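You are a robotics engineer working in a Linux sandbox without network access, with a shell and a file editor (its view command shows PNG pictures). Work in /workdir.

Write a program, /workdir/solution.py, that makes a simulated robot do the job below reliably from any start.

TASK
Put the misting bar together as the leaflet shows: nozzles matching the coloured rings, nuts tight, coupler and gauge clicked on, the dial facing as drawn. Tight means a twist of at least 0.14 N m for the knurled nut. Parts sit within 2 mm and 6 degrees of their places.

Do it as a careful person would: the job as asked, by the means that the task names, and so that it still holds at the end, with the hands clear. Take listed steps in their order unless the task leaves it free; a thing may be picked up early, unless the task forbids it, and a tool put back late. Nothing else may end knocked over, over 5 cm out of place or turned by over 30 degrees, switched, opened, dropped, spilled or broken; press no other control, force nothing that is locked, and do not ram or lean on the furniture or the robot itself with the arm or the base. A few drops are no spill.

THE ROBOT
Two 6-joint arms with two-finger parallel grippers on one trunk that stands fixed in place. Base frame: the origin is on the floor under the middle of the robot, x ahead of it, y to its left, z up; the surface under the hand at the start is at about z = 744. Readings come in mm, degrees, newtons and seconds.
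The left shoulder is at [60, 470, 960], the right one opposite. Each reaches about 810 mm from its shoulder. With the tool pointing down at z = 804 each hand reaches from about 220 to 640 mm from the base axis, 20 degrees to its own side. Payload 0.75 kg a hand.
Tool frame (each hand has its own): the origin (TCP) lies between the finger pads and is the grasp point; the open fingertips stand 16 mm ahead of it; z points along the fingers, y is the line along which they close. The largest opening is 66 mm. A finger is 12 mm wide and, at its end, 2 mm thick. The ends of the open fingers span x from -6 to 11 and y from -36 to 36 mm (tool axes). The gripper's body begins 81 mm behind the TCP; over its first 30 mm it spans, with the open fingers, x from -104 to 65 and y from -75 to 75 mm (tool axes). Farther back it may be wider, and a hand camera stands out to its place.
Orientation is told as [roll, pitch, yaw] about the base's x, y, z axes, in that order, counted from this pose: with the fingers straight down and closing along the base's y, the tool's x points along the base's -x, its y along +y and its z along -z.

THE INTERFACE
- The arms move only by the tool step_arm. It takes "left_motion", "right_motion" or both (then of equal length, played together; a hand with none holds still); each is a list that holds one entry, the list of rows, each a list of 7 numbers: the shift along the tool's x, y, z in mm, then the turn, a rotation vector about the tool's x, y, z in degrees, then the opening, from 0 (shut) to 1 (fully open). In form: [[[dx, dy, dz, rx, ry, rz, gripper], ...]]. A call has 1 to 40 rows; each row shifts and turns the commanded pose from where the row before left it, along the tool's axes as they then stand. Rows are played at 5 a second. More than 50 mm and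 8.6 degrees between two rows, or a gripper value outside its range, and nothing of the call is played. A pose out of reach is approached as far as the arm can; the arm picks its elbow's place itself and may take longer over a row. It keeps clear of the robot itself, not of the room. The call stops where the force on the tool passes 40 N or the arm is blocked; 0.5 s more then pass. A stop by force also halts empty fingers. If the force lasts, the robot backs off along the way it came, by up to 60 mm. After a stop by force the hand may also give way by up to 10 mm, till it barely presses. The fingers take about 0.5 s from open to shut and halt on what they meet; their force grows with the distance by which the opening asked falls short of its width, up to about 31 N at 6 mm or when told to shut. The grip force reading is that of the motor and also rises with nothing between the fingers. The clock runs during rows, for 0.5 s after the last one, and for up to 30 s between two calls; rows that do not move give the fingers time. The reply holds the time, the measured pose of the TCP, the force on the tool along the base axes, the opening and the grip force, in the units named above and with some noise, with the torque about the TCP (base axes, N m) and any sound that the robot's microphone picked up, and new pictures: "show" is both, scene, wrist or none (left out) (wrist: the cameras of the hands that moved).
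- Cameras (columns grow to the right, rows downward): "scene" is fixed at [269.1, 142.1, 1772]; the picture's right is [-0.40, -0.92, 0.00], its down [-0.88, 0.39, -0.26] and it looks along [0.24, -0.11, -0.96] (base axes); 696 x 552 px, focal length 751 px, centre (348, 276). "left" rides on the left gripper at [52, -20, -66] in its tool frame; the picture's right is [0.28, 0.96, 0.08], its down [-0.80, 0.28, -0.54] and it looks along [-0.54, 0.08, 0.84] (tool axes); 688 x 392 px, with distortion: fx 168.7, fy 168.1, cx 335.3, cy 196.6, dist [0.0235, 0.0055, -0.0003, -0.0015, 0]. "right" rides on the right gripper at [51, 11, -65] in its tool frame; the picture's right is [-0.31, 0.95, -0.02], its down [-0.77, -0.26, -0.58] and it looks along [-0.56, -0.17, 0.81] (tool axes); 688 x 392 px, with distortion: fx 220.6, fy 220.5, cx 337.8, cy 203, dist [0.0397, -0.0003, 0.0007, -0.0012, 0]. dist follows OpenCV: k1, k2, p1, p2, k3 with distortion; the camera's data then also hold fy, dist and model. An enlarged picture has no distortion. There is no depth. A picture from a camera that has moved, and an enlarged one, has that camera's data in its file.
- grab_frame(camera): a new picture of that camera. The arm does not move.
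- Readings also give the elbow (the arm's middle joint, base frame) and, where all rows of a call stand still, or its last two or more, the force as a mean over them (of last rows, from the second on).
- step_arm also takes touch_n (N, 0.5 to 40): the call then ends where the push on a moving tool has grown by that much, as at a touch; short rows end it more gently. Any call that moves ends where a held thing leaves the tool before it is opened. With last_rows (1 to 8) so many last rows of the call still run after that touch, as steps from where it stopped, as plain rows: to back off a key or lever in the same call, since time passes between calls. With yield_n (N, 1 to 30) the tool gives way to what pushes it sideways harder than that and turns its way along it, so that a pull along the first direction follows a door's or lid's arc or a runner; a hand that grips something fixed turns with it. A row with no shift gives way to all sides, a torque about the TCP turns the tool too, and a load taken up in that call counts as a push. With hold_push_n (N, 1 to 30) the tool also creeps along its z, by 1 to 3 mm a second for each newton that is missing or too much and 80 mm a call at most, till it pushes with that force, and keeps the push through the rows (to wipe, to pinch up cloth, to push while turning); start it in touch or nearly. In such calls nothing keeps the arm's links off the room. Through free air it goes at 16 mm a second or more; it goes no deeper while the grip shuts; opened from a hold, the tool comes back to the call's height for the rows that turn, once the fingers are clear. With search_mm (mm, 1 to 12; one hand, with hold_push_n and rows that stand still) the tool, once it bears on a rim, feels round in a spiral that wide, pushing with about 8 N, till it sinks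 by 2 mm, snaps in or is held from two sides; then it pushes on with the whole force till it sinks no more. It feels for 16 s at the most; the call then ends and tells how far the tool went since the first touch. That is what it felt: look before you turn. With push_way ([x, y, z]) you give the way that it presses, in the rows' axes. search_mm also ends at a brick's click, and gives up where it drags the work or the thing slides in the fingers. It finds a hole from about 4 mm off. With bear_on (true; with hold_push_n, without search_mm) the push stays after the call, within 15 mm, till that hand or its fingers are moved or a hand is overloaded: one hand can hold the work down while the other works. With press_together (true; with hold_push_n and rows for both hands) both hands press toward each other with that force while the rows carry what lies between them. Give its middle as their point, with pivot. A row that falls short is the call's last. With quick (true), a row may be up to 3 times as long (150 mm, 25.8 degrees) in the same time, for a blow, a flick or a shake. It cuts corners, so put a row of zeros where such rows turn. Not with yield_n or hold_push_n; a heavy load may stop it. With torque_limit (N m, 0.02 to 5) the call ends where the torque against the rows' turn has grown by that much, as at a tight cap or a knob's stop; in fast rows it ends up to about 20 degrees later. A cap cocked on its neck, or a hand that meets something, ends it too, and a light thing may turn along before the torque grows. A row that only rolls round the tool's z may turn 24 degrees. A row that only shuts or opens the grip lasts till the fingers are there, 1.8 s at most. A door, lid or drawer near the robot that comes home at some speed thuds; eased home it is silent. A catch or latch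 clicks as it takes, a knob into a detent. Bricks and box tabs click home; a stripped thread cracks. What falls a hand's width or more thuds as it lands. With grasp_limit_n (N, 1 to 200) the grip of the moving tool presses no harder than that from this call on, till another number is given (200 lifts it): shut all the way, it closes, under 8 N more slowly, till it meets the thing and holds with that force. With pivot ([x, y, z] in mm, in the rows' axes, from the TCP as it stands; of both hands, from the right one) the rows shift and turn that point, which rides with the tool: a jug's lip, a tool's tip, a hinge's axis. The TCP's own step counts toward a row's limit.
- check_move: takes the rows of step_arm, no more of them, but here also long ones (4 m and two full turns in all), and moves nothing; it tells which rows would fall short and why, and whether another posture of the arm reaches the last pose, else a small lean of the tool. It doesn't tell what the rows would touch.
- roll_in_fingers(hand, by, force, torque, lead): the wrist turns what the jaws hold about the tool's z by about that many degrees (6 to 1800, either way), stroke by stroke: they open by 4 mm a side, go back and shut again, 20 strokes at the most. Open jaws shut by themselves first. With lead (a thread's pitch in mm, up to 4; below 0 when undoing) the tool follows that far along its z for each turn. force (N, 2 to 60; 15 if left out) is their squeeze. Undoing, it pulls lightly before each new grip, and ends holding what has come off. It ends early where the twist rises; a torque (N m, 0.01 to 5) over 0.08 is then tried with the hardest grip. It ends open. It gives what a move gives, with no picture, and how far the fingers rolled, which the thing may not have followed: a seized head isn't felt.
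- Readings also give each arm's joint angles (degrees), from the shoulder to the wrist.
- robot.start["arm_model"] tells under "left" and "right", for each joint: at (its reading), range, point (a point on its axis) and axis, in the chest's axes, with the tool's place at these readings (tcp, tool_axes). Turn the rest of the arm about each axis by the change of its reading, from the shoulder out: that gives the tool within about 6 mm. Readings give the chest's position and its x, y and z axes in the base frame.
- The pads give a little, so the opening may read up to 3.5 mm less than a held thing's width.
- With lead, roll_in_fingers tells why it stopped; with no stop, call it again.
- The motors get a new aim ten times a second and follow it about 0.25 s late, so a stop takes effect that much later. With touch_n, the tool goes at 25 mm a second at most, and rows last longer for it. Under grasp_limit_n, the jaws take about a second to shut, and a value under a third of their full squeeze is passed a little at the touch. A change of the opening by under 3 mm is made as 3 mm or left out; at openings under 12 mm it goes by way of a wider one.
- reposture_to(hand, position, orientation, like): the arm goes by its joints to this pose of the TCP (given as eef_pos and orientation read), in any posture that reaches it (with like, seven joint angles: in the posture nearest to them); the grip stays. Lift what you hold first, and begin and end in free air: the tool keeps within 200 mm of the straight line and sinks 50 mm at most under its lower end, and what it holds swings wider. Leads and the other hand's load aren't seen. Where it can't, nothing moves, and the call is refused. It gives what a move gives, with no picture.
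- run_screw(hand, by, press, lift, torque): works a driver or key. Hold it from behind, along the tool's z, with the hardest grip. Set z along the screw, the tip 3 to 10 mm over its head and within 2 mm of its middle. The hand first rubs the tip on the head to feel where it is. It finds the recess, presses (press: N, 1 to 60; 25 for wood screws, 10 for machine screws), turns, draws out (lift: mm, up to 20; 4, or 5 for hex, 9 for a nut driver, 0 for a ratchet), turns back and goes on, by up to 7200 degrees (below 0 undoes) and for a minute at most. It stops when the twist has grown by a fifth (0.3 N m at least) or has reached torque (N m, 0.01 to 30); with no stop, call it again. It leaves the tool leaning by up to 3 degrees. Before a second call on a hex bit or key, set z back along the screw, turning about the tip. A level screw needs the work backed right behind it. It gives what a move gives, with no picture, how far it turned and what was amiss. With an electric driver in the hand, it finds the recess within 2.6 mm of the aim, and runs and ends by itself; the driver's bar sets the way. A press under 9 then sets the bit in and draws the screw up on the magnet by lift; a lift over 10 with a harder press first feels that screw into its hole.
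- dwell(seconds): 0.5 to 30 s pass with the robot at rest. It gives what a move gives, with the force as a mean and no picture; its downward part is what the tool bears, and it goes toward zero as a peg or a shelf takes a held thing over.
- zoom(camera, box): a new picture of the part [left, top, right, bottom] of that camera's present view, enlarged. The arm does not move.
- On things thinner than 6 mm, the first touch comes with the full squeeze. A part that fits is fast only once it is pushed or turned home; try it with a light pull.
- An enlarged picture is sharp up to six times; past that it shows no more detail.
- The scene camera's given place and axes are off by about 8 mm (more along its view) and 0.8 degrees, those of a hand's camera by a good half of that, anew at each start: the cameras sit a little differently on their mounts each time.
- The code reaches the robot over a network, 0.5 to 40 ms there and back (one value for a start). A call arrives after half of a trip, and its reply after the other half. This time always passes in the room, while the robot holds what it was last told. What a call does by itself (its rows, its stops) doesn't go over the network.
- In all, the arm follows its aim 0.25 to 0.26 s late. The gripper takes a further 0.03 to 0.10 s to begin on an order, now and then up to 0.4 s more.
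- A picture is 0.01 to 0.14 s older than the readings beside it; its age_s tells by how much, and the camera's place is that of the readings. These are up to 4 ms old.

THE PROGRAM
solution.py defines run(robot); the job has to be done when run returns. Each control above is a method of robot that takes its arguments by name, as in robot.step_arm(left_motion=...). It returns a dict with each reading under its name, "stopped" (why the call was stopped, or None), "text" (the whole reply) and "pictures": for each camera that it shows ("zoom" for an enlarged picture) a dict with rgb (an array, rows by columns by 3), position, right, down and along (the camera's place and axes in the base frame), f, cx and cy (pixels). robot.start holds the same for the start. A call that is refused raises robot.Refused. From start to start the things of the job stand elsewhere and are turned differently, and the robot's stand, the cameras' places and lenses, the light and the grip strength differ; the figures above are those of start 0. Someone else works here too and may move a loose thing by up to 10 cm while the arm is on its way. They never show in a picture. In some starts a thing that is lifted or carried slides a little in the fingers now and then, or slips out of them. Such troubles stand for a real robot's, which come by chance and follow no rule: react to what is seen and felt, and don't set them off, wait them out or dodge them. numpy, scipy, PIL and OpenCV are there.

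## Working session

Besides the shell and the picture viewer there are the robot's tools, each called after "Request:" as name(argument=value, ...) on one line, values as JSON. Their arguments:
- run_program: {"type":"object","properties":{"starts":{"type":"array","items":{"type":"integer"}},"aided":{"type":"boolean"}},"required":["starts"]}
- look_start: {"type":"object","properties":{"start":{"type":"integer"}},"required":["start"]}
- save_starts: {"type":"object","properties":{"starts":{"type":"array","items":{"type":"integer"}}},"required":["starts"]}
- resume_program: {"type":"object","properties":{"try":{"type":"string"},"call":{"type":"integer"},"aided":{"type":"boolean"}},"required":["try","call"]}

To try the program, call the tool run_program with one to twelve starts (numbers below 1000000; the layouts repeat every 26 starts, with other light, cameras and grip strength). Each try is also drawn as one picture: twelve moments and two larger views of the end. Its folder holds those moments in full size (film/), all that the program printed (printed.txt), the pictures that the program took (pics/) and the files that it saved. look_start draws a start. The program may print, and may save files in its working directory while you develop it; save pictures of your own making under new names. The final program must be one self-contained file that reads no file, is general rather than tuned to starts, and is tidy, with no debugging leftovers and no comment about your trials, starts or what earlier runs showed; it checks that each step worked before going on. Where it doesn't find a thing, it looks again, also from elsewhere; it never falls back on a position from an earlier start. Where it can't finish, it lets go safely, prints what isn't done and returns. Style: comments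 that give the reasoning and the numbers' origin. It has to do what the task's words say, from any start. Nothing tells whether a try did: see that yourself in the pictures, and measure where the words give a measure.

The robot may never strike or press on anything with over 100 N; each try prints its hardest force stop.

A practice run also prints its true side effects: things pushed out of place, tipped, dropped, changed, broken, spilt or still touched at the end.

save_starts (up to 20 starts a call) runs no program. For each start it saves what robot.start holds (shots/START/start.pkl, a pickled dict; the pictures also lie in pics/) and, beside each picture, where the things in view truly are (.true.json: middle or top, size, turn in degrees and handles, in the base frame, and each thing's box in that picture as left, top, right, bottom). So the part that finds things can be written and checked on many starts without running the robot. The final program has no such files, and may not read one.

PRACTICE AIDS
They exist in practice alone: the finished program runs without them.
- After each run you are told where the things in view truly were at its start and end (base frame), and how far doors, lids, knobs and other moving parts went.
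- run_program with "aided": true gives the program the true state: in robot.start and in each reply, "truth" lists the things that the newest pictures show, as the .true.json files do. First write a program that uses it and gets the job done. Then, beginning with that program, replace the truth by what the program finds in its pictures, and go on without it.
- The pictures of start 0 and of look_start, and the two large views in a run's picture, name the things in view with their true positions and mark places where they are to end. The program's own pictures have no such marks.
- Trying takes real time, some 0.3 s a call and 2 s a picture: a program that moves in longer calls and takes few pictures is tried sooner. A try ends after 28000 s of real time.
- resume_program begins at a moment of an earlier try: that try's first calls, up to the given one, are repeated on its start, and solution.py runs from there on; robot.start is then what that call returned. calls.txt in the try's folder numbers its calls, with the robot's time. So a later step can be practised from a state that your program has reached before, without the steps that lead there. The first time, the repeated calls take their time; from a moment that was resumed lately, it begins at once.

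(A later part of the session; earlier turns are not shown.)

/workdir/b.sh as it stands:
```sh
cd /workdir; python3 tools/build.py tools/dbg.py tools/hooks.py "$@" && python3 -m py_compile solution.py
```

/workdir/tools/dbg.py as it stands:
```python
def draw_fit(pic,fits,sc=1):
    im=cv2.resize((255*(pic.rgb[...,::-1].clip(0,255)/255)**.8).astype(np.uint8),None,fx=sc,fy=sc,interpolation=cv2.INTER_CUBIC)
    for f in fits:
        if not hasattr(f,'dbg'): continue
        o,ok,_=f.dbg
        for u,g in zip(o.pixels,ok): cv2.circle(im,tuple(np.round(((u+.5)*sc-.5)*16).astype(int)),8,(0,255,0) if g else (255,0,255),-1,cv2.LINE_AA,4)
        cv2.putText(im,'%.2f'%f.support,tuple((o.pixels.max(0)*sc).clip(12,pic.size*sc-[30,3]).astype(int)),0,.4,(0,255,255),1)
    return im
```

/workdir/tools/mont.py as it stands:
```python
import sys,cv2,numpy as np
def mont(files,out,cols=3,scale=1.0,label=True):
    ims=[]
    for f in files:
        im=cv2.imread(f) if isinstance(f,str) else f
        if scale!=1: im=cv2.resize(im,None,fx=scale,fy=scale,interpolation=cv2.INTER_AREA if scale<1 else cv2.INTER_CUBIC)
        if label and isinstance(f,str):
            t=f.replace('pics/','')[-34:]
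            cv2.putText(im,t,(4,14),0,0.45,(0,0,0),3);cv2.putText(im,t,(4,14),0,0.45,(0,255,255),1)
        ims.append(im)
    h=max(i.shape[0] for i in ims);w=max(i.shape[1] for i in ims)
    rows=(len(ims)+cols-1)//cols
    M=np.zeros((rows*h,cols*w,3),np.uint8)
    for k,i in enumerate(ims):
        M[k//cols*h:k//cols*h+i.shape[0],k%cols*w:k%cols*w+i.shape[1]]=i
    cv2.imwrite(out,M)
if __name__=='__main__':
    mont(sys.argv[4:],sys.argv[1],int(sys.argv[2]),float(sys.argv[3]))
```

Request:
run_program(starts=[2042,2043,2044,2045,2046,2047,2048,2049,2050,2051,2052,2053])

```text
start 2042: the program ran to its end; ended at 1960 s after 911 calls; force stops 0; side effects: none; picture: runs/072_start2042/film.png
truly, at the start (base frame, mm): misting bar middle [479.0, -33.0, 763.0], turned -72.0 degrees; strainer middle [317.0, -149.0, 749.0], turned 35.0 degrees; red nozzle middle [315.0, -45.0, 740.0], turned -10.0 degrees; strainer middle [524.0, 342.0, 749.0], turned 19.0 degrees; yellow nozzle middle [589.0, 131.0, 740.0], turned 120.0 degrees; strainer middle [269.0, 132.0, 749.0], turned 71.0 degrees; green nozzle middle [321.0, -3.0, 740.0], turned 85.0 degrees; strainer middle [246.0, 312.0, 749.0], turned -134.0 degrees; green nozzle middle [362.0, -20.0, 740.0], turned -135.0 degrees; strainer middle [242.0, 216.0, 749.0], turned 39.0 degrees; yellow nozzle middle [431.0, -303.0, 740.0], turned 73.0 degrees; knurled nut middle [312.0, -264.0, 742.0], turned -10.0 degrees; knurled nut middle [375.0, -235.0, 742.0], turned 142.0 degrees; knurled nut middle [483.0, -363.0, 742.0], turned -126.0 degrees; knurled nut middle [378.0, -120.0, 742.0], turned -124.0 degrees; knurled nut middle [610.0, -114.0, 742.0], turned 112.0 degrees
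truly, at the end (base frame, mm): misting bar middle [474.0, -36.0, 763.0], turned -77.0 degrees; red nozzle middle [447.0, 80.0, 813.0], turned -55.0 degrees; yellow nozzle middle [460.0, 22.0, 813.0], turned 71.0 degrees; green nozzle middle [488.0, -94.0, 813.0], turned 77.0 degrees; green nozzle middle [474.0, -36.0, 813.0], turned -90.0 degrees; yellow nozzle middle [501.0, -153.0, 813.0], turned 67.0 degrees; knurled nut middle [501.0, -153.0, 800.0], turned -51.0 degrees; knurled nut middle [488.0, -95.0, 800.0], turned 33.0 degrees; knurled nut middle [461.0, 22.0, 800.0], turned -105.0 degrees; knurled nut middle [474.0, -36.0, 800.0], turned -54.0 degrees; knurled nut middle [447.0, 81.0, 800.0], turned 108.0 degrees; hose coupler middle [432.0, 147.0, 800.0], turned 78.0 degrees; pressure gauge middle [516.0, -220.0, 811.0], turned -77.0 degrees
The misting bar is assembled.

start 2043: the program ran to its end; ended at 2221 s after 1116 calls; force stops 0; side effects: none; picture: runs/072_start2043/film.png
truly, at the start (base frame, mm): misting bar middle [585.0, 147.0, 771.0], turned 94.0 degrees; strainer middle [557.0, 388.0, 758.0], turned -86.0 degrees; red nozzle middle [365.0, 428.0, 749.0], turned -33.0 degrees; strainer middle [362.0, 338.0, 758.0], turned 74.0 degrees; yellow nozzle middle [408.0, -232.0, 749.0], turned 31.0 degrees; strainer middle [422.0, 111.0, 758.0], turned 78.0 degrees; green nozzle middle [327.0, 185.0, 749.0], turned -125.0 degrees; strainer middle [490.0, 280.0, 758.0], turned -98.0 degrees; green nozzle middle [478.0, 88.0, 749.0], turned 23.0 degrees; strainer middle [418.0, 31.0, 758.0], turned 156.0 degrees; yellow nozzle middle [437.0, -89.0, 749.0], turned 48.0 degrees; knurled nut middle [361.0,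 22.0, 750.0], turned 55.0 degrees; knurled nut middle [581.0, -156.0, 750.0], turned 178.0 degrees; knurled nut middle [453.0, -152.0, 750.0], turned -176.0 degrees; knurled nut middle [381.0, 124.0, 750.0], turned 24.0 degrees; knurled nut middle [294.0, 48.0, 750.0], turned 138.0 degrees
truly, at the end (base frame, mm): misting bar middle [526.0, 188.0, 771.0], turned 95.0 degrees; red nozzle middle [537.0, 69.0, 822.0], turned 161.0 degrees; yellow nozzle middle [515.0, 307.0, 822.0], turned 44.0 degrees; green nozzle middle [526.0, 188.0, 822.0], turned -159.0 degrees; green nozzle middle [520.0, 248.0, 822.0], turned 10.0 degrees; yellow nozzle middle [531.0, 129.0, 822.0], turned 55.0 degrees; knurled nut middle [521.0, 248.0, 808.0], turned 127.0 degrees; knurled nut middle [537.0, 69.0, 808.0], turned -141.0 degrees; knurled nut middle [532.0, 129.0, 808.0], turned -175.0 degrees; knurled nut middle [515.0, 308.0, 808.0], turned -33.0 degrees; knurled nut middle [526.0, 188.0, 808.0], turned 62.0 degrees; hose coupler middle [544.0, 1.0, 808.0], turned -170.0 degrees; pressure gauge middle [509.0, 376.0, 820.0], turned 96.0 degrees; strainer holder middle [439.0, 272.0, 749.0], turned -92.0 degrees
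The misting bar is assembled.

start 2044: the program ran to its end; ended at 2159 s after 1053 calls; force stops 0; side effects: none; picture: runs/072_start2044/film.png
truly, at the start (base frame, mm): misting bar middle [521.0, 53.0, 774.0], turned -89.0 degrees; strainer middle [602.0, 152.0, 761.0], turned -100.0 degrees; red nozzle middle [437.0, -167.0, 752.0], turned 133.0 degrees; strainer middle [485.0, 329.0, 761.0], turned 2.0 degrees; yellow nozzle middle [481.0, -288.0, 752.0], turned -59.0 degrees; strainer middle [402.0, -24.0, 761.0], turned 64.0 degrees; green nozzle middle [366.0, -6.0, 752.0], turned 5.0 degrees; strainer middle [338.0, -118.0, 761.0], turned -75.0 degrees; green nozzle middle [608.0, -158.0, 752.0], turned -139.0 degrees; strainer middle [661.0, -37.0, 761.0], turned 6.0 degrees; yellow nozzle middle [311.0, 4.0, 752.0], turned 129.0 degrees; knurled nut middle [371.0, -250.0, 753.0], turned 98.0 degrees; knurled nut middle [306.0, -328.0, 753.0], turned -93.0 degrees; knurled nut middle [431.0, 194.0, 753.0], turned 75.0 degrees; knurled nut middle [595.0, -350.0, 753.0], turned 98.0 degrees; knurled nut middle [374.0, -80.0, 753.0], turned -95.0 degrees
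truly, at the end (base frame, mm): misting bar middle [513.0, 63.0, 774.0], turned -92.0 degrees; red nozzle middle [517.0, 182.0, 825.0], turned -178.0 degrees; yellow nozzle middle [509.0, -57.0, 825.0], turned -34.0 degrees; green nozzle middle [513.0, 62.0, 825.0], turned -56.0 degrees; green nozzle middle [511.0, 3.0, 825.0], turned -137.0 degrees; yellow nozzle middle [515.0, 123.0, 825.0], turned -46.0 degrees; knurled nut middle [511.0, 3.0, 811.0], turned 39.0 degrees; knurled nut middle [509.0, -57.0, 811.0], turned 169.0 degrees; knurled nut middle [517.0, 183.0, 811.0], turned -10.0 degrees; knurled nut middle [513.0, 63.0, 811.0], turned 95.0 degrees; knurled nut middle [515.0, 123.0, 811.0], turned -122.0 degrees; hose coupler middle [520.0, 251.0, 811.0], turned 75.0 degrees; pressure gauge middle [506.0, -125.0, 823.0], turned -93.0 degrees; strainer holder middle [378.0, 167.0, 752.0], turned -88.0 degrees
The misting bar is assembled.

start 2045: the program ran to its end; ended at 1992 s after 970 calls; force stops 0; side effects: none; picture: runs/072_start2045/film.png
truly, at the start (base frame, mm): misting bar middle [518.0, 97.0, 769.0], turned -92.0 degrees; strainer middle [326.0, 223.0, 756.0], turned -50.0 degrees; red nozzle middle [281.0, -226.0, 747.0], turned 20.0 degrees; strainer middle [389.0, 101.0, 756.0], turned 142.0 degrees; yellow nozzle middle [400.0, 11.0, 747.0], turned 8.0 degrees; strainer middle [291.0, 7.0, 756.0], turned -20.0 degrees; green nozzle middle [551.0, -236.0, 747.0], turned 54.0 degrees; strainer middle [262.0, 345.0, 756.0], turned -125.0 degrees; green nozzle middle [310.0, -50.0, 747.0], turned 40.0 degrees; strainer middle [591.0, 132.0, 756.0], turned -11.0 degrees; yellow nozzle middle [285.0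, 175.0, 747.0], turned -51.0 degrees; knurled nut middle [575.0, -118.0, 748.0], turned -76.0 degrees; knurled nut middle [432.0, -80.0, 748.0], turned -113.0 degrees; knurled nut middle [598.0, 284.0, 748.0], turned -58.0 degrees; knurled nut middle [456.0, -328.0, 748.0], turned 122.0 degrees; knurled nut middle [463.0, -214.0, 748.0], turned -10.0 degrees
truly, at the end (base frame, mm): misting bar middle [519.0, 91.0, 769.0], turned -97.0 degrees; red nozzle middle [533.0, 210.0, 820.0], turned 4.0 degrees; yellow nozzle middle [504.0, -28.0, 820.0], turned 35.0 degrees; green nozzle middle [511.0, 31.0, 820.0], turned 26.0 degrees; green nozzle middle [519.0, 91.0, 820.0], turned 106.0 degrees; yellow nozzle middle [526.0, 150.0, 820.0], turned 115.0 degrees; knurled nut middle [519.0, 91.0, 806.0], turned -106.0 degrees; knurled nut middle [526.0, 150.0, 806.0], turned -176.0 degrees; knurled nut middle [534.0, 210.0, 806.0], turned -149.0 degrees; knurled nut middle [512.0, 31.0, 806.0], turned 121.0 degrees; knurled nut middle [505.0, -29.0, 806.0], turned -30.0 degrees; hose coupler middle [542.0, 277.0, 806.0], turned 66.0 degrees; pressure gauge middle [496.0, -96.0, 818.0], turned -97.0 degrees; strainer holder middle [377.0, 233.0, 747.0], turned -88.0 degrees
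The misting bar is assembled.

start 2046: the program ran to its end; ended at 2115 s after 1005 calls; force stops 0; side effects: none; picture: runs/072_start2046/film.png
truly, at the start (base frame, mm): misting bar middle [476.0, 34.0, 764.0], turned -94.0 degrees; strainer middle [215.0, 151.0, 750.0], turned 170.0 degrees; red nozzle middle [275.0, 49.0, 741.0], turned 124.0 degrees; strainer middle [346.0, 367.0, 750.0], turned -113.0 degrees; yellow nozzle middle [295.0, -74.0, 741.0], turned 159.0 degrees; strainer middle [385.0, 77.0, 750.0], turned -166.0 degrees; green nozzle middle [266.0, -134.0, 741.0], turned 70.0 degrees; strainer middle [370.0, 17.0, 750.0], turned 10.0 degrees; green nozzle middle [518.0, -272.0, 741.0], turned -29.0 degrees; strainer middle [304.0, -37.0, 750.0], turned 165.0 degrees; yellow nozzle middle [438.0, -261.0, 741.0], turned -159.0 degrees; knurled nut middle [391.0, -102.0, 743.0], turned 29.0 degrees; knurled nut middle [407.0, 288.0, 743.0], turned -2.0 degrees; knurled nut middle [555.0, 31.0, 743.0], turned -124.0 degrees; knurled nut middle [548.0, -105.0, 743.0], turned -168.0 degrees; knurled nut middle [359.0, -332.0, 743.0], turned -72.0 degrees
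truly, at the end (base frame, mm): misting bar middle [457.0, 33.0, 764.0], turned -92.0 degrees; red nozzle middle [460.0, 153.0, 814.0], turned 24.0 degrees; yellow nozzle middle [458.0, 93.0, 814.0], turned 139.0 degrees; green nozzle middle [454.0, -26.0, 814.0], turned -11.0 degrees; green nozzle middle [456.0, 33.0, 814.0], turned -19.0 degrees; yellow nozzle middle [452.0, -86.0, 814.0], turned 109.0 degrees; knurled nut middle [453.0, -87.0, 801.0], turned -149.0 degrees; knurled nut middle [461.0, 153.0, 801.0], turned -83.0 degrees; knurled nut middle [459.0, 93.0, 801.0], turned -105.0 degrees; knurled nut middle [457.0, 33.0, 801.0], turned 171.0 degrees; knurled nut middle [455.0, -27.0, 801.0], turned -91.0 degrees; hose coupler middle [463.0, 221.0, 801.0], turned 60.0 degrees; pressure gauge middle [450.0, -155.0, 812.0], turned -93.0 degrees; strainer holder middle [326.0, 148.0, 742.0], turned -86.0 degrees
The misting bar is assembled.

start 2047: the program ran to its end; ended at 2215 s after 1123 calls; force stops 0; side effects: none; picture: runs/072_start2047/film.png
truly, at the start (base frame, mm): misting bar middle [544.0, 29.0, 782.0], turned -101.0 degrees; strainer middle [287.0, 278.0, 768.0], turned 127.0 degrees; red nozzle middle [313.0, 118.0, 759.0], turned 109.0 degrees; strainer middle [373.0, -76.0, 768.0], turned -31.0 degrees; yellow nozzle middle [298.0, 176.0, 759.0], turned -128.0 degrees; strainer middle [414.0, -88.0, 768.0], turned -159.0 degrees; green nozzle middle [316.0, -136.0, 759.0], turned 45.0 degrees; strainer middle [341.0, 140.0, 768.0], turned 107.0 degrees; green nozzle middle [450.0, -295.0, 759.0], turned 6.0 degrees; strainer middle [520.0, 250.0, 768.0], turned 103.0 degrees; yellow nozzle middle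 [355.0, -236.0, 759.0], turned -148.0 degrees; knurled nut middle [432.0, 24.0, 761.0], turned -90.0 degrees; knurled nut middle [639.0, -299.0, 761.0], turned -73.0 degrees; knurled nut middle [380.0, -158.0, 761.0], turned 39.0 degrees; knurled nut middle [307.0, -221.0, 761.0], turned 1.0 degrees; knurled nut middle [440.0, -216.0, 761.0], turned 78.0 degrees
truly, at the end (base frame, mm): misting bar middle [542.0, 26.0, 782.0], turned -104.0 degrees; red nozzle middle [571.0, 142.0, 832.0], turned 56.0 degrees; yellow nozzle middle [556.0, 84.0, 832.0], turned -171.0 degrees; green nozzle middle [542.0, 26.0, 832.0], turned 60.0 degrees; green nozzle middle [527.0, -32.0, 832.0], turned -28.0 degrees; yellow nozzle middle [513.0, -90.0, 832.0], turned -118.0 degrees; knurled nut middle [557.0, 84.0, 819.0], turned -140.0 degrees; knurled nut middle [528.0, -32.0, 819.0], turned -13.0 degrees; knurled nut middle [572.0, 142.0, 819.0], turned -5.0 degrees; knurled nut middle [513.0, -90.0, 819.0], turned -43.0 degrees; knurled nut middle [542.0, 26.0, 819.0], turned 133.0 degrees; hose coupler middle [588.0, 208.0, 819.0], turned 104.0 degrees; pressure gauge middle [496.0, -156.0, 830.0], turned -104.0 degrees; strainer holder middle [409.0, 209.0, 760.0], turned -76.0 degrees
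The misting bar is assembled.

start 2048: the program ran to its end; ended at 2146 s after 1029 calls; force stops 0; side effects: none; picture: runs/072_start2048/film.png
truly, at the start (base frame, mm): misting bar middle [522.0, -7.0, 764.0], turned -82.0 degrees; strainer middle [417.0, -38.0, 750.0], turned 10.0 degrees; red nozzle middle [308.0, -6.0, 741.0], turned 89.0 degrees; strainer middle [245.0, 290.0, 750.0], turned -58.0 degrees; yellow nozzle middle [426.0, 53.0, 741.0], turned 63.0 degrees; strainer middle [662.0, 276.0, 750.0], turned -40.0 degrees; green nozzle middle [308.0, 47.0, 741.0], turned 72.0 degrees; strainer middle [530.0, 298.0, 750.0], turned 45.0 degrees; green nozzle middle [315.0, -65.0, 741.0], turned 16.0 degrees; strainer middle [272.0, 191.0, 750.0], turned -90.0 degrees; yellow nozzle middle [631.0, -49.0, 741.0], turned 11.0 degrees; knurled nut middle [383.0, -210.0, 742.0], turned -14.0 degrees; knurled nut middle [427.0, -402.0, 742.0], turned 108.0 degrees; knurled nut middle [301.0, -262.0, 742.0], turned 82.0 degrees; knurled nut middle [304.0, 124.0, 742.0], turned 29.0 degrees; knurled nut middle [407.0, -326.0, 742.0], turned -8.0 degrees
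truly, at the end (base frame, mm): misting bar middle [498.0, -22.0, 764.0], turned -83.0 degrees; red nozzle middle [483.0, 97.0, 814.0], turned 39.0 degrees; yellow nozzle middle [490.0, 38.0, 814.0], turned 18.0 degrees; green nozzle middle [497.0, -22.0, 814.0], turned 108.0 degrees; green nozzle middle [505.0, -81.0, 814.0], turned 51.0 degrees; yellow nozzle middle [512.0, -140.0, 814.0], turned -68.0 degrees; knurled nut middle [491.0, 38.0, 800.0], turned -23.0 degrees; knurled nut middle [512.0, -141.0, 800.0], turned 154.0 degrees; knurled nut middle [505.0, -81.0, 800.0], turned 10.0 degrees; knurled nut middle [484.0, 97.0, 800.0], turned -34.0 degrees; knurled nut middle [498.0, -22.0, 800.0], turned -20.0 degrees; hose coupler middle [476.0, 165.0, 801.0], turned 83.0 degrees; pressure gauge middle [520.0, -208.0, 812.0], turned -83.0 degrees
The misting bar is assembled.

start 2049: the program ran to its end; ended at 2205 s after 1126 calls; force stops 0; side effects: none; picture: runs/072_start2049/film.png
truly, at the start (base frame, mm): misting bar middle [533.0, 31.0, 775.0], turned -90.0 degrees; strainer middle [333.0, 232.0, 762.0], turned -135.0 degrees; red nozzle middle [371.0, -309.0, 753.0], turned -114.0 degrees; strainer middle [329.0, 119.0, 762.0], turned 13.0 degrees; yellow nozzle middle [382.0, -406.0, 753.0], turned 134.0 degrees; strainer middle [477.0, 323.0, 762.0], turned -11.0 degrees; green nozzle middle [341.0, 196.0, 753.0], turned -104.0 degrees; strainer middle [604.0, 79.0, 762.0], turned 85.0 degrees; green nozzle middle [385.0, -53.0, 753.0], turned -171.0 degrees; strainer middle [443.0, 326.0, 762.0], turned 154.0 degrees; yellow nozzle middle [614.0, -169.0, 753.0], turned 137.0 degrees; knurled nut middle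 [401.0, -361.0, 754.0], turned 54.0 degrees; knurled nut middle [444.0, 15.0, 754.0], turned -92.0 degrees; knurled nut middle [368.0, -269.0, 754.0], turned 13.0 degrees; knurled nut middle [329.0, -237.0, 754.0], turned -14.0 degrees; knurled nut middle [536.0, -233.0, 754.0], turned -32.0 degrees
truly, at the end (base frame, mm): misting bar middle [535.0, 29.0, 775.0], turned -93.0 degrees; red nozzle middle [541.0, 148.0, 826.0], turned 165.0 degrees; yellow nozzle middle [528.0, -90.0, 826.0], turned 31.0 degrees; green nozzle middle [531.0, -30.0, 826.0], turned -140.0 degrees; knurled nut middle [527.0, -91.0, 812.0], turned -15.0 degrees; knurled nut middle [542.0, 149.0, 812.0], turned -119.0 degrees; knurled nut middle [535.0, 29.0, 812.0], turned -27.0 degrees; knurled nut middle [531.0, -31.0, 812.0], turned -63.0 degrees; hose coupler middle [546.0, 217.0, 812.0], turned 98.0 degrees; pressure gauge middle [523.0, -159.0, 824.0], turned -93.0 degrees; strainer holder middle [408.0, 189.0, 753.0], turned -94.0 degrees
The misting bar is assembled.

start 2050: the program ran to its end; ended at 1944 s after 933 calls; force stops 0; side effects: none; picture: runs/072_start2050/film.png
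truly, at the start (base frame, mm): misting bar middle [486.0, 125.0, 771.0], turned -88.0 degrees; strainer middle [307.0, -83.0, 757.0], turned -31.0 degrees; red nozzle middle [403.0, -18.0, 748.0], turned -78.0 degrees; strainer middle [584.0, 98.0, 757.0], turned -97.0 degrees; yellow nozzle middle [343.0, -245.0, 748.0], turned -86.0 degrees; strainer middle [241.0, 282.0, 757.0], turned 61.0 degrees; green nozzle middle [342.0, 96.0, 748.0], turned -178.0 degrees; strainer middle [269.0, 103.0, 757.0], turned 102.0 degrees; green nozzle middle [440.0, -188.0, 748.0], turned -118.0 degrees; strainer middle [410.0, 174.0, 757.0], turned -44.0 degrees; yellow nozzle middle [281.0, 60.0, 748.0], turned 43.0 degrees; knurled nut middle [652.0, -297.0, 750.0], turned 12.0 degrees; knurled nut middle [405.0, -136.0, 750.0], turned -77.0 degrees; knurled nut middle [409.0, -299.0, 750.0], turned 122.0 degrees; knurled nut middle [419.0, -90.0, 750.0], turned -48.0 degrees; knurled nut middle [579.0, -166.0, 750.0], turned 153.0 degrees
truly, at the end (base frame, mm): misting bar middle [474.0, 125.0, 771.0], turned -89.0 degrees; red nozzle middle [470.0, 245.0, 821.0], turned -91.0 degrees; yellow nozzle middle [476.0, 5.0, 821.0], turned -142.0 degrees; green nozzle middle [473.0, 125.0, 821.0], turned 8.0 degrees; green nozzle middle [475.0, 65.0, 821.0], turned -151.0 degrees; yellow nozzle middle [472.0, 185.0, 821.0], turned -42.0 degrees; knurled nut middle [477.0, 5.0, 808.0], turned 75.0 degrees; knurled nut middle [474.0, 125.0, 808.0], turned -95.0 degrees; knurled nut middle [472.0, 185.0, 808.0], turned -122.0 degrees; knurled nut middle [471.0, 245.0, 808.0], turned -58.0 degrees; knurled nut middle [475.0, 65.0, 808.0], turned -165.0 degrees; hose coupler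 middle [469.0, 313.0, 808.0], turned 109.0 degrees; pressure gauge middle [478.0, -63.0, 819.0], turned -89.0 degrees; strainer holder middle [330.0, 233.0, 749.0], turned -84.0 degrees
The misting bar is assembled.

start 2051: the program ran to its end; ended at 2029 s after 989 calls; force stops 0; side effects: none; picture: runs/072_start2051/film.png
truly, at the start (base frame, mm): misting bar middle [506.0, 93.0, 775.0], turned -89.0 degrees; strainer middle [662.0, 307.0, 762.0], turned 37.0 degrees; red nozzle middle [371.0, -171.0, 753.0], turned -24.0 degrees; strainer middle [337.0, 382.0, 762.0], turned -131.0 degrees; yellow nozzle middle [264.0, -95.0, 753.0], turned -53.0 degrees; strainer middle [423.0, 204.0, 762.0], turned -159.0 degrees; green nozzle middle [357.0, 109.0, 753.0], turned -26.0 degrees; strainer middle [587.0, 24.0, 762.0], turned 180.0 degrees; green nozzle middle [256.0, 328.0, 753.0], turned -50.0 degrees; strainer middle [411.0, 26.0, 762.0], turned -10.0 degrees; yellow nozzle middle [360.0, -102.0, 753.0], turned 72.0 degrees; knurled nut middle [264.0, 127.0, 754.0], turned 107.0 degrees; knurled nut middle [385.0, -224.0, 754.0], turned 178.0 degrees; knurled nut middle [661.0, -233.0, 754.0], turned -171.0 degrees; knurled nut middle [306.0, -13.0, 754.0], turned 115.0 degrees; knurled nut middle [496.0, -211.0, 754.0], turned -22.0 degrees
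truly, at the end (base frame, mm): misting bar middle [515.0, 92.0, 775.0], turned -93.0 degrees; red nozzle middle [521.0, 211.0, 826.0], turned -46.0 degrees; yellow nozzle middle [518.0, 151.0, 826.0], turned -16.0 degrees; green nozzle middle [515.0, 91.0, 826.0], turned -66.0 degrees; green nozzle middle [512.0, 32.0, 826.0], turned 43.0 degrees; yellow nozzle middle [509.0, -28.0, 826.0], turned 113.0 degrees; knurled nut middle [518.0, 152.0, 812.0], turned 18.0 degrees; knurled nut middle [508.0, -28.0, 812.0], turned 131.0 degrees; knurled nut middle [515.0, 92.0, 812.0], turned -167.0 degrees; knurled nut middle [522.0, 212.0, 812.0], turned 24.0 degrees; knurled nut middle [512.0, 32.0, 812.0], turned 52.0 degrees; hose coupler middle [525.0, 280.0, 812.0], turned 109.0 degrees; pressure gauge middle [505.0, -96.0, 824.0], turned -94.0 degrees; strainer holder middle [379.0, 275.0, 753.0], turned -106.0 degrees
The misting bar is assembled.

start 2052: the program ran to its end; ended at 1975 s after 940 calls; force stops 0; side effects: none; picture: runs/072_start2052/film.png
truly, at the start (base frame, mm): misting bar middle [576.0, 168.0, 771.0], turned 91.0 degrees; strainer middle [414.0, 93.0, 757.0], turned -133.0 degrees; red nozzle middle [419.0, -120.0, 748.0], turned 93.0 degrees; strainer middle [520.0, 390.0, 757.0], turned -129.0 degrees; yellow nozzle middle [463.0, -67.0, 748.0], turned -133.0 degrees; strainer middle [432.0, 450.0, 757.0], turned -180.0 degrees; green nozzle middle [335.0, 132.0, 748.0], turned -42.0 degrees; strainer middle [416.0, 419.0, 757.0], turned -137.0 degrees; green nozzle middle [389.0, 144.0, 748.0], turned 26.0 degrees; strainer middle [326.0, 192.0, 757.0], turned -146.0 degrees; yellow nozzle middle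 [406.0, -241.0, 748.0], turned 147.0 degrees; knurled nut middle [477.0, 11.0, 750.0], turned -145.0 degrees; knurled nut middle [410.0, 10.0, 750.0], turned -119.0 degrees; knurled nut middle [464.0, -308.0, 750.0], turned 70.0 degrees; knurled nut middle [311.0, 410.0, 750.0], turned 137.0 degrees; knurled nut middle [486.0, -211.0, 750.0], turned 34.0 degrees
truly, at the end (base frame, mm): misting bar middle [533.0, 215.0, 771.0], turned 91.0 degrees; red nozzle middle [534.0, 95.0, 821.0], turned 93.0 degrees; yellow nozzle middle [533.0, 155.0, 821.0], turned -149.0 degrees; green nozzle middle [532.0, 274.0, 821.0], turned -77.0 degrees; green nozzle middle [532.0, 215.0, 821.0], turned -2.0 degrees; yellow nozzle middle [531.0, 334.0, 821.0], turned 121.0 degrees; knurled nut middle [533.0, 215.0, 808.0], turned -156.0 degrees; knurled nut middle [532.0, 275.0, 808.0], turned -86.0 degrees; knurled nut middle [534.0, 155.0, 808.0], turned 37.0 degrees; knurled nut middle [531.0, 335.0, 808.0], turned -114.0 degrees; knurled nut middle [535.0, 95.0, 808.0], turned 88.0 degrees; hose coupler middle [536.0, 27.0, 808.0], turned 168.0 degrees; pressure gauge middle [530.0, 403.0, 819.0], turned 91.0 degrees; strainer holder middle [457.0, 244.0, 749.0], turned -86.0 degrees
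The misting bar is assembled.

start 2053: the program ran to its end; ended at 2097 s after 1000 calls; force stops 0; side effects: none; picture: runs/072_start2053/film.png
truly, at the start (base frame, mm): misting bar middle [525.0, 39.0, 772.0], turned -95.0 degrees; strainer middle [477.0, 300.0, 759.0], turned -19.0 degrees; red nozzle middle [617.0, 26.0, 750.0], turned 134.0 degrees; strainer middle [446.0, 197.0, 759.0], turned -108.0 degrees; yellow nozzle middle [296.0, -191.0, 750.0], turned 97.0 degrees; strainer middle [389.0, -86.0, 759.0], turned -96.0 degrees; green nozzle middle [303.0, 232.0, 750.0], turned -59.0 degrees; strainer middle [599.0, 300.0, 759.0], turned -42.0 degrees; green nozzle middle [357.0, -406.0, 750.0], turned -43.0 degrees; strainer middle [410.0, -171.0, 759.0], turned 153.0 degrees; yellow nozzle middle [319.0, -250.0, 750.0], turned 140.0 degrees; knurled nut middle [405.0, 24.0, 751.0], turned 173.0 degrees; knurled nut middle [306.0, 310.0, 751.0], turned 139.0 degrees; knurled nut middle [356.0, -115.0, 751.0], turned 138.0 degrees; knurled nut middle [448.0, -243.0, 751.0], turned -73.0 degrees; knurled nut middle [426.0, -70.0, 751.0], turned 173.0 degrees
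truly, at the end (base frame, mm): misting bar middle [500.0, 42.0, 772.0], turned -96.0 degrees; red nozzle middle [512.0, 160.0, 823.0], turned 123.0 degrees; yellow nozzle middle [505.0, 101.0, 823.0], turned 92.0 degrees; green nozzle middle [499.0, 42.0, 823.0], turned -171.0 degrees; green nozzle middle [493.0, -18.0, 823.0], turned -102.0 degrees; yellow nozzle middle [488.0, -77.0, 823.0], turned 70.0 degrees; knurled nut middle [506.0, 101.0, 809.0], turned 105.0 degrees; knurled nut middle [512.0, 161.0, 809.0], turned -147.0 degrees; knurled nut middle [488.0, -78.0, 809.0], turned -165.0 degrees; knurled nut middle [494.0, -18.0, 809.0], turned -71.0 degrees; knurled nut middle [500.0, 42.0, 809.0], turned 125.0 degrees; hose coupler middle [519.0, 229.0, 809.0], turned 108.0 degrees; pressure gauge middle [481.0, -145.0, 821.0], turned -95.0 degrees; strainer holder middle [392.0, 185.0, 750.0], turned -92.0 degrees
The misting bar is assembled.
```

```bash
cd /workdir && mkdir -p keep && cp solution.py keep/final_072.py; ls runs/072_start2049/pics | wc -l; rm -f v/a.png; python3 tools/mont.py v/a.png 3 0.66 runs/072_start2049/film/10_*.png $(ls runs/072_start2049/pics/*_{left,right}.png | sort -V | tail -5); grep -n "align\|rims" tools/summ.py; cat tools/summ.py; bash b.sh
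```

```text
354
21:        if k=='rims' and v[1]>1.5*v[2]: continue
"""python3 tools/summ.py RUNPREFIX : only the unusual events of each log"""
import sys,glob,re,numpy as np
num=lambda s:[float(x) for x in re.findall(r'-?\d+\.?\d*',s)]
for d in sorted(glob.glob(f'/workdir/runs/{sys.argv[1]}*')):
    out=[];st=0;nips=[]
    for l in open(d+'/log.txt'):
        l=re.sub(r' +',' ',l.strip()).replace('[ ','[').replace(' ]',']');w=l.split()
        if len(w)<2: continue
        k=w[1];v=num(l)
        if k=='took' and -3.5<v[-2]-v[-1]<0.5: continue
        if k=='inserted' and -1.5<v[-1]<2: continue
        if k=='seated' and 'True' in l and max(map(abs,v[1:4]))<1.5: continue
        if k=='landed' and v[1]==0 and np.hypot(v[2],v[3])<2.8: continue
        if k=='landed' and np.hypot(v[2],v[3])<2.8: continue
        if k=='LEG' and float(re.search(r'cost (\S+)',l)[1])<17: continue
        if k=='stroke': st+=1;continue
        if k=='nip': nips.append('%d:%.2f'%(len(v)-1,max(v[1:])));continue
        if k=='press': last=l;continue
        if k=='TEXT' and l.endswith(('heard: snap','heard: snap |')): out.append(w[0]+' snap@'+(last.split()[2] if 'last' in dir() else '?'));continue
        if k=='TEXT' and ('stopped in row' in l and 'heard' not in l or 'short by 0.0 mm' in l): continue
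        if k=='rims' and v[1]>1.5*v[2]: continue
        if k in('see','land','sink','draw','SAVED') or k=='landed' and v[1]==0: continue
        l=l.replace('; the commanded pose is now the measured one','').replace(' (the readings are from after the stop)','')
        out.append(l[:150])
    print('==',d.split('/')[-1],'strokes',st,*nips);print(' ; '.join(out)[:int(sys.argv[2]) if len(sys.argv)>2 else 1500])
```

View /workdir/v/a.png

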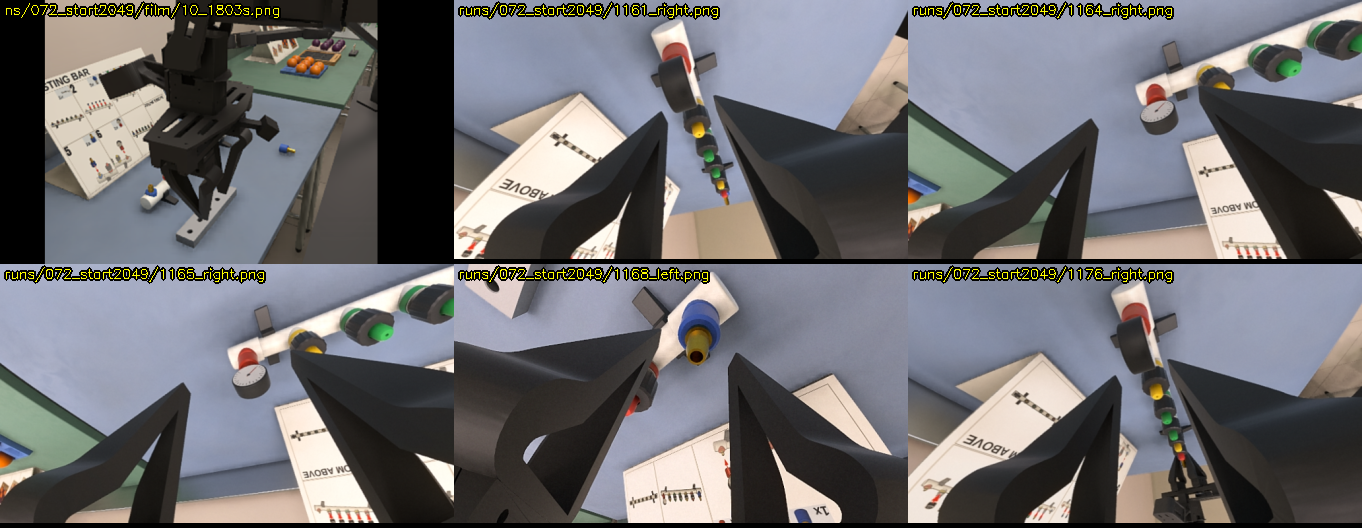

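```bash
cd /workdir && sed -i "s/        if k=='rims' and/        if k=='align' and w[2]=='0' or k=='landed' and w[2]=='1' or k=='dial' or k=='inserted' and 'strainer' in l and v[-1]<3.6: continue\n&/" tools/summ.py
```

```text
(no output)
```

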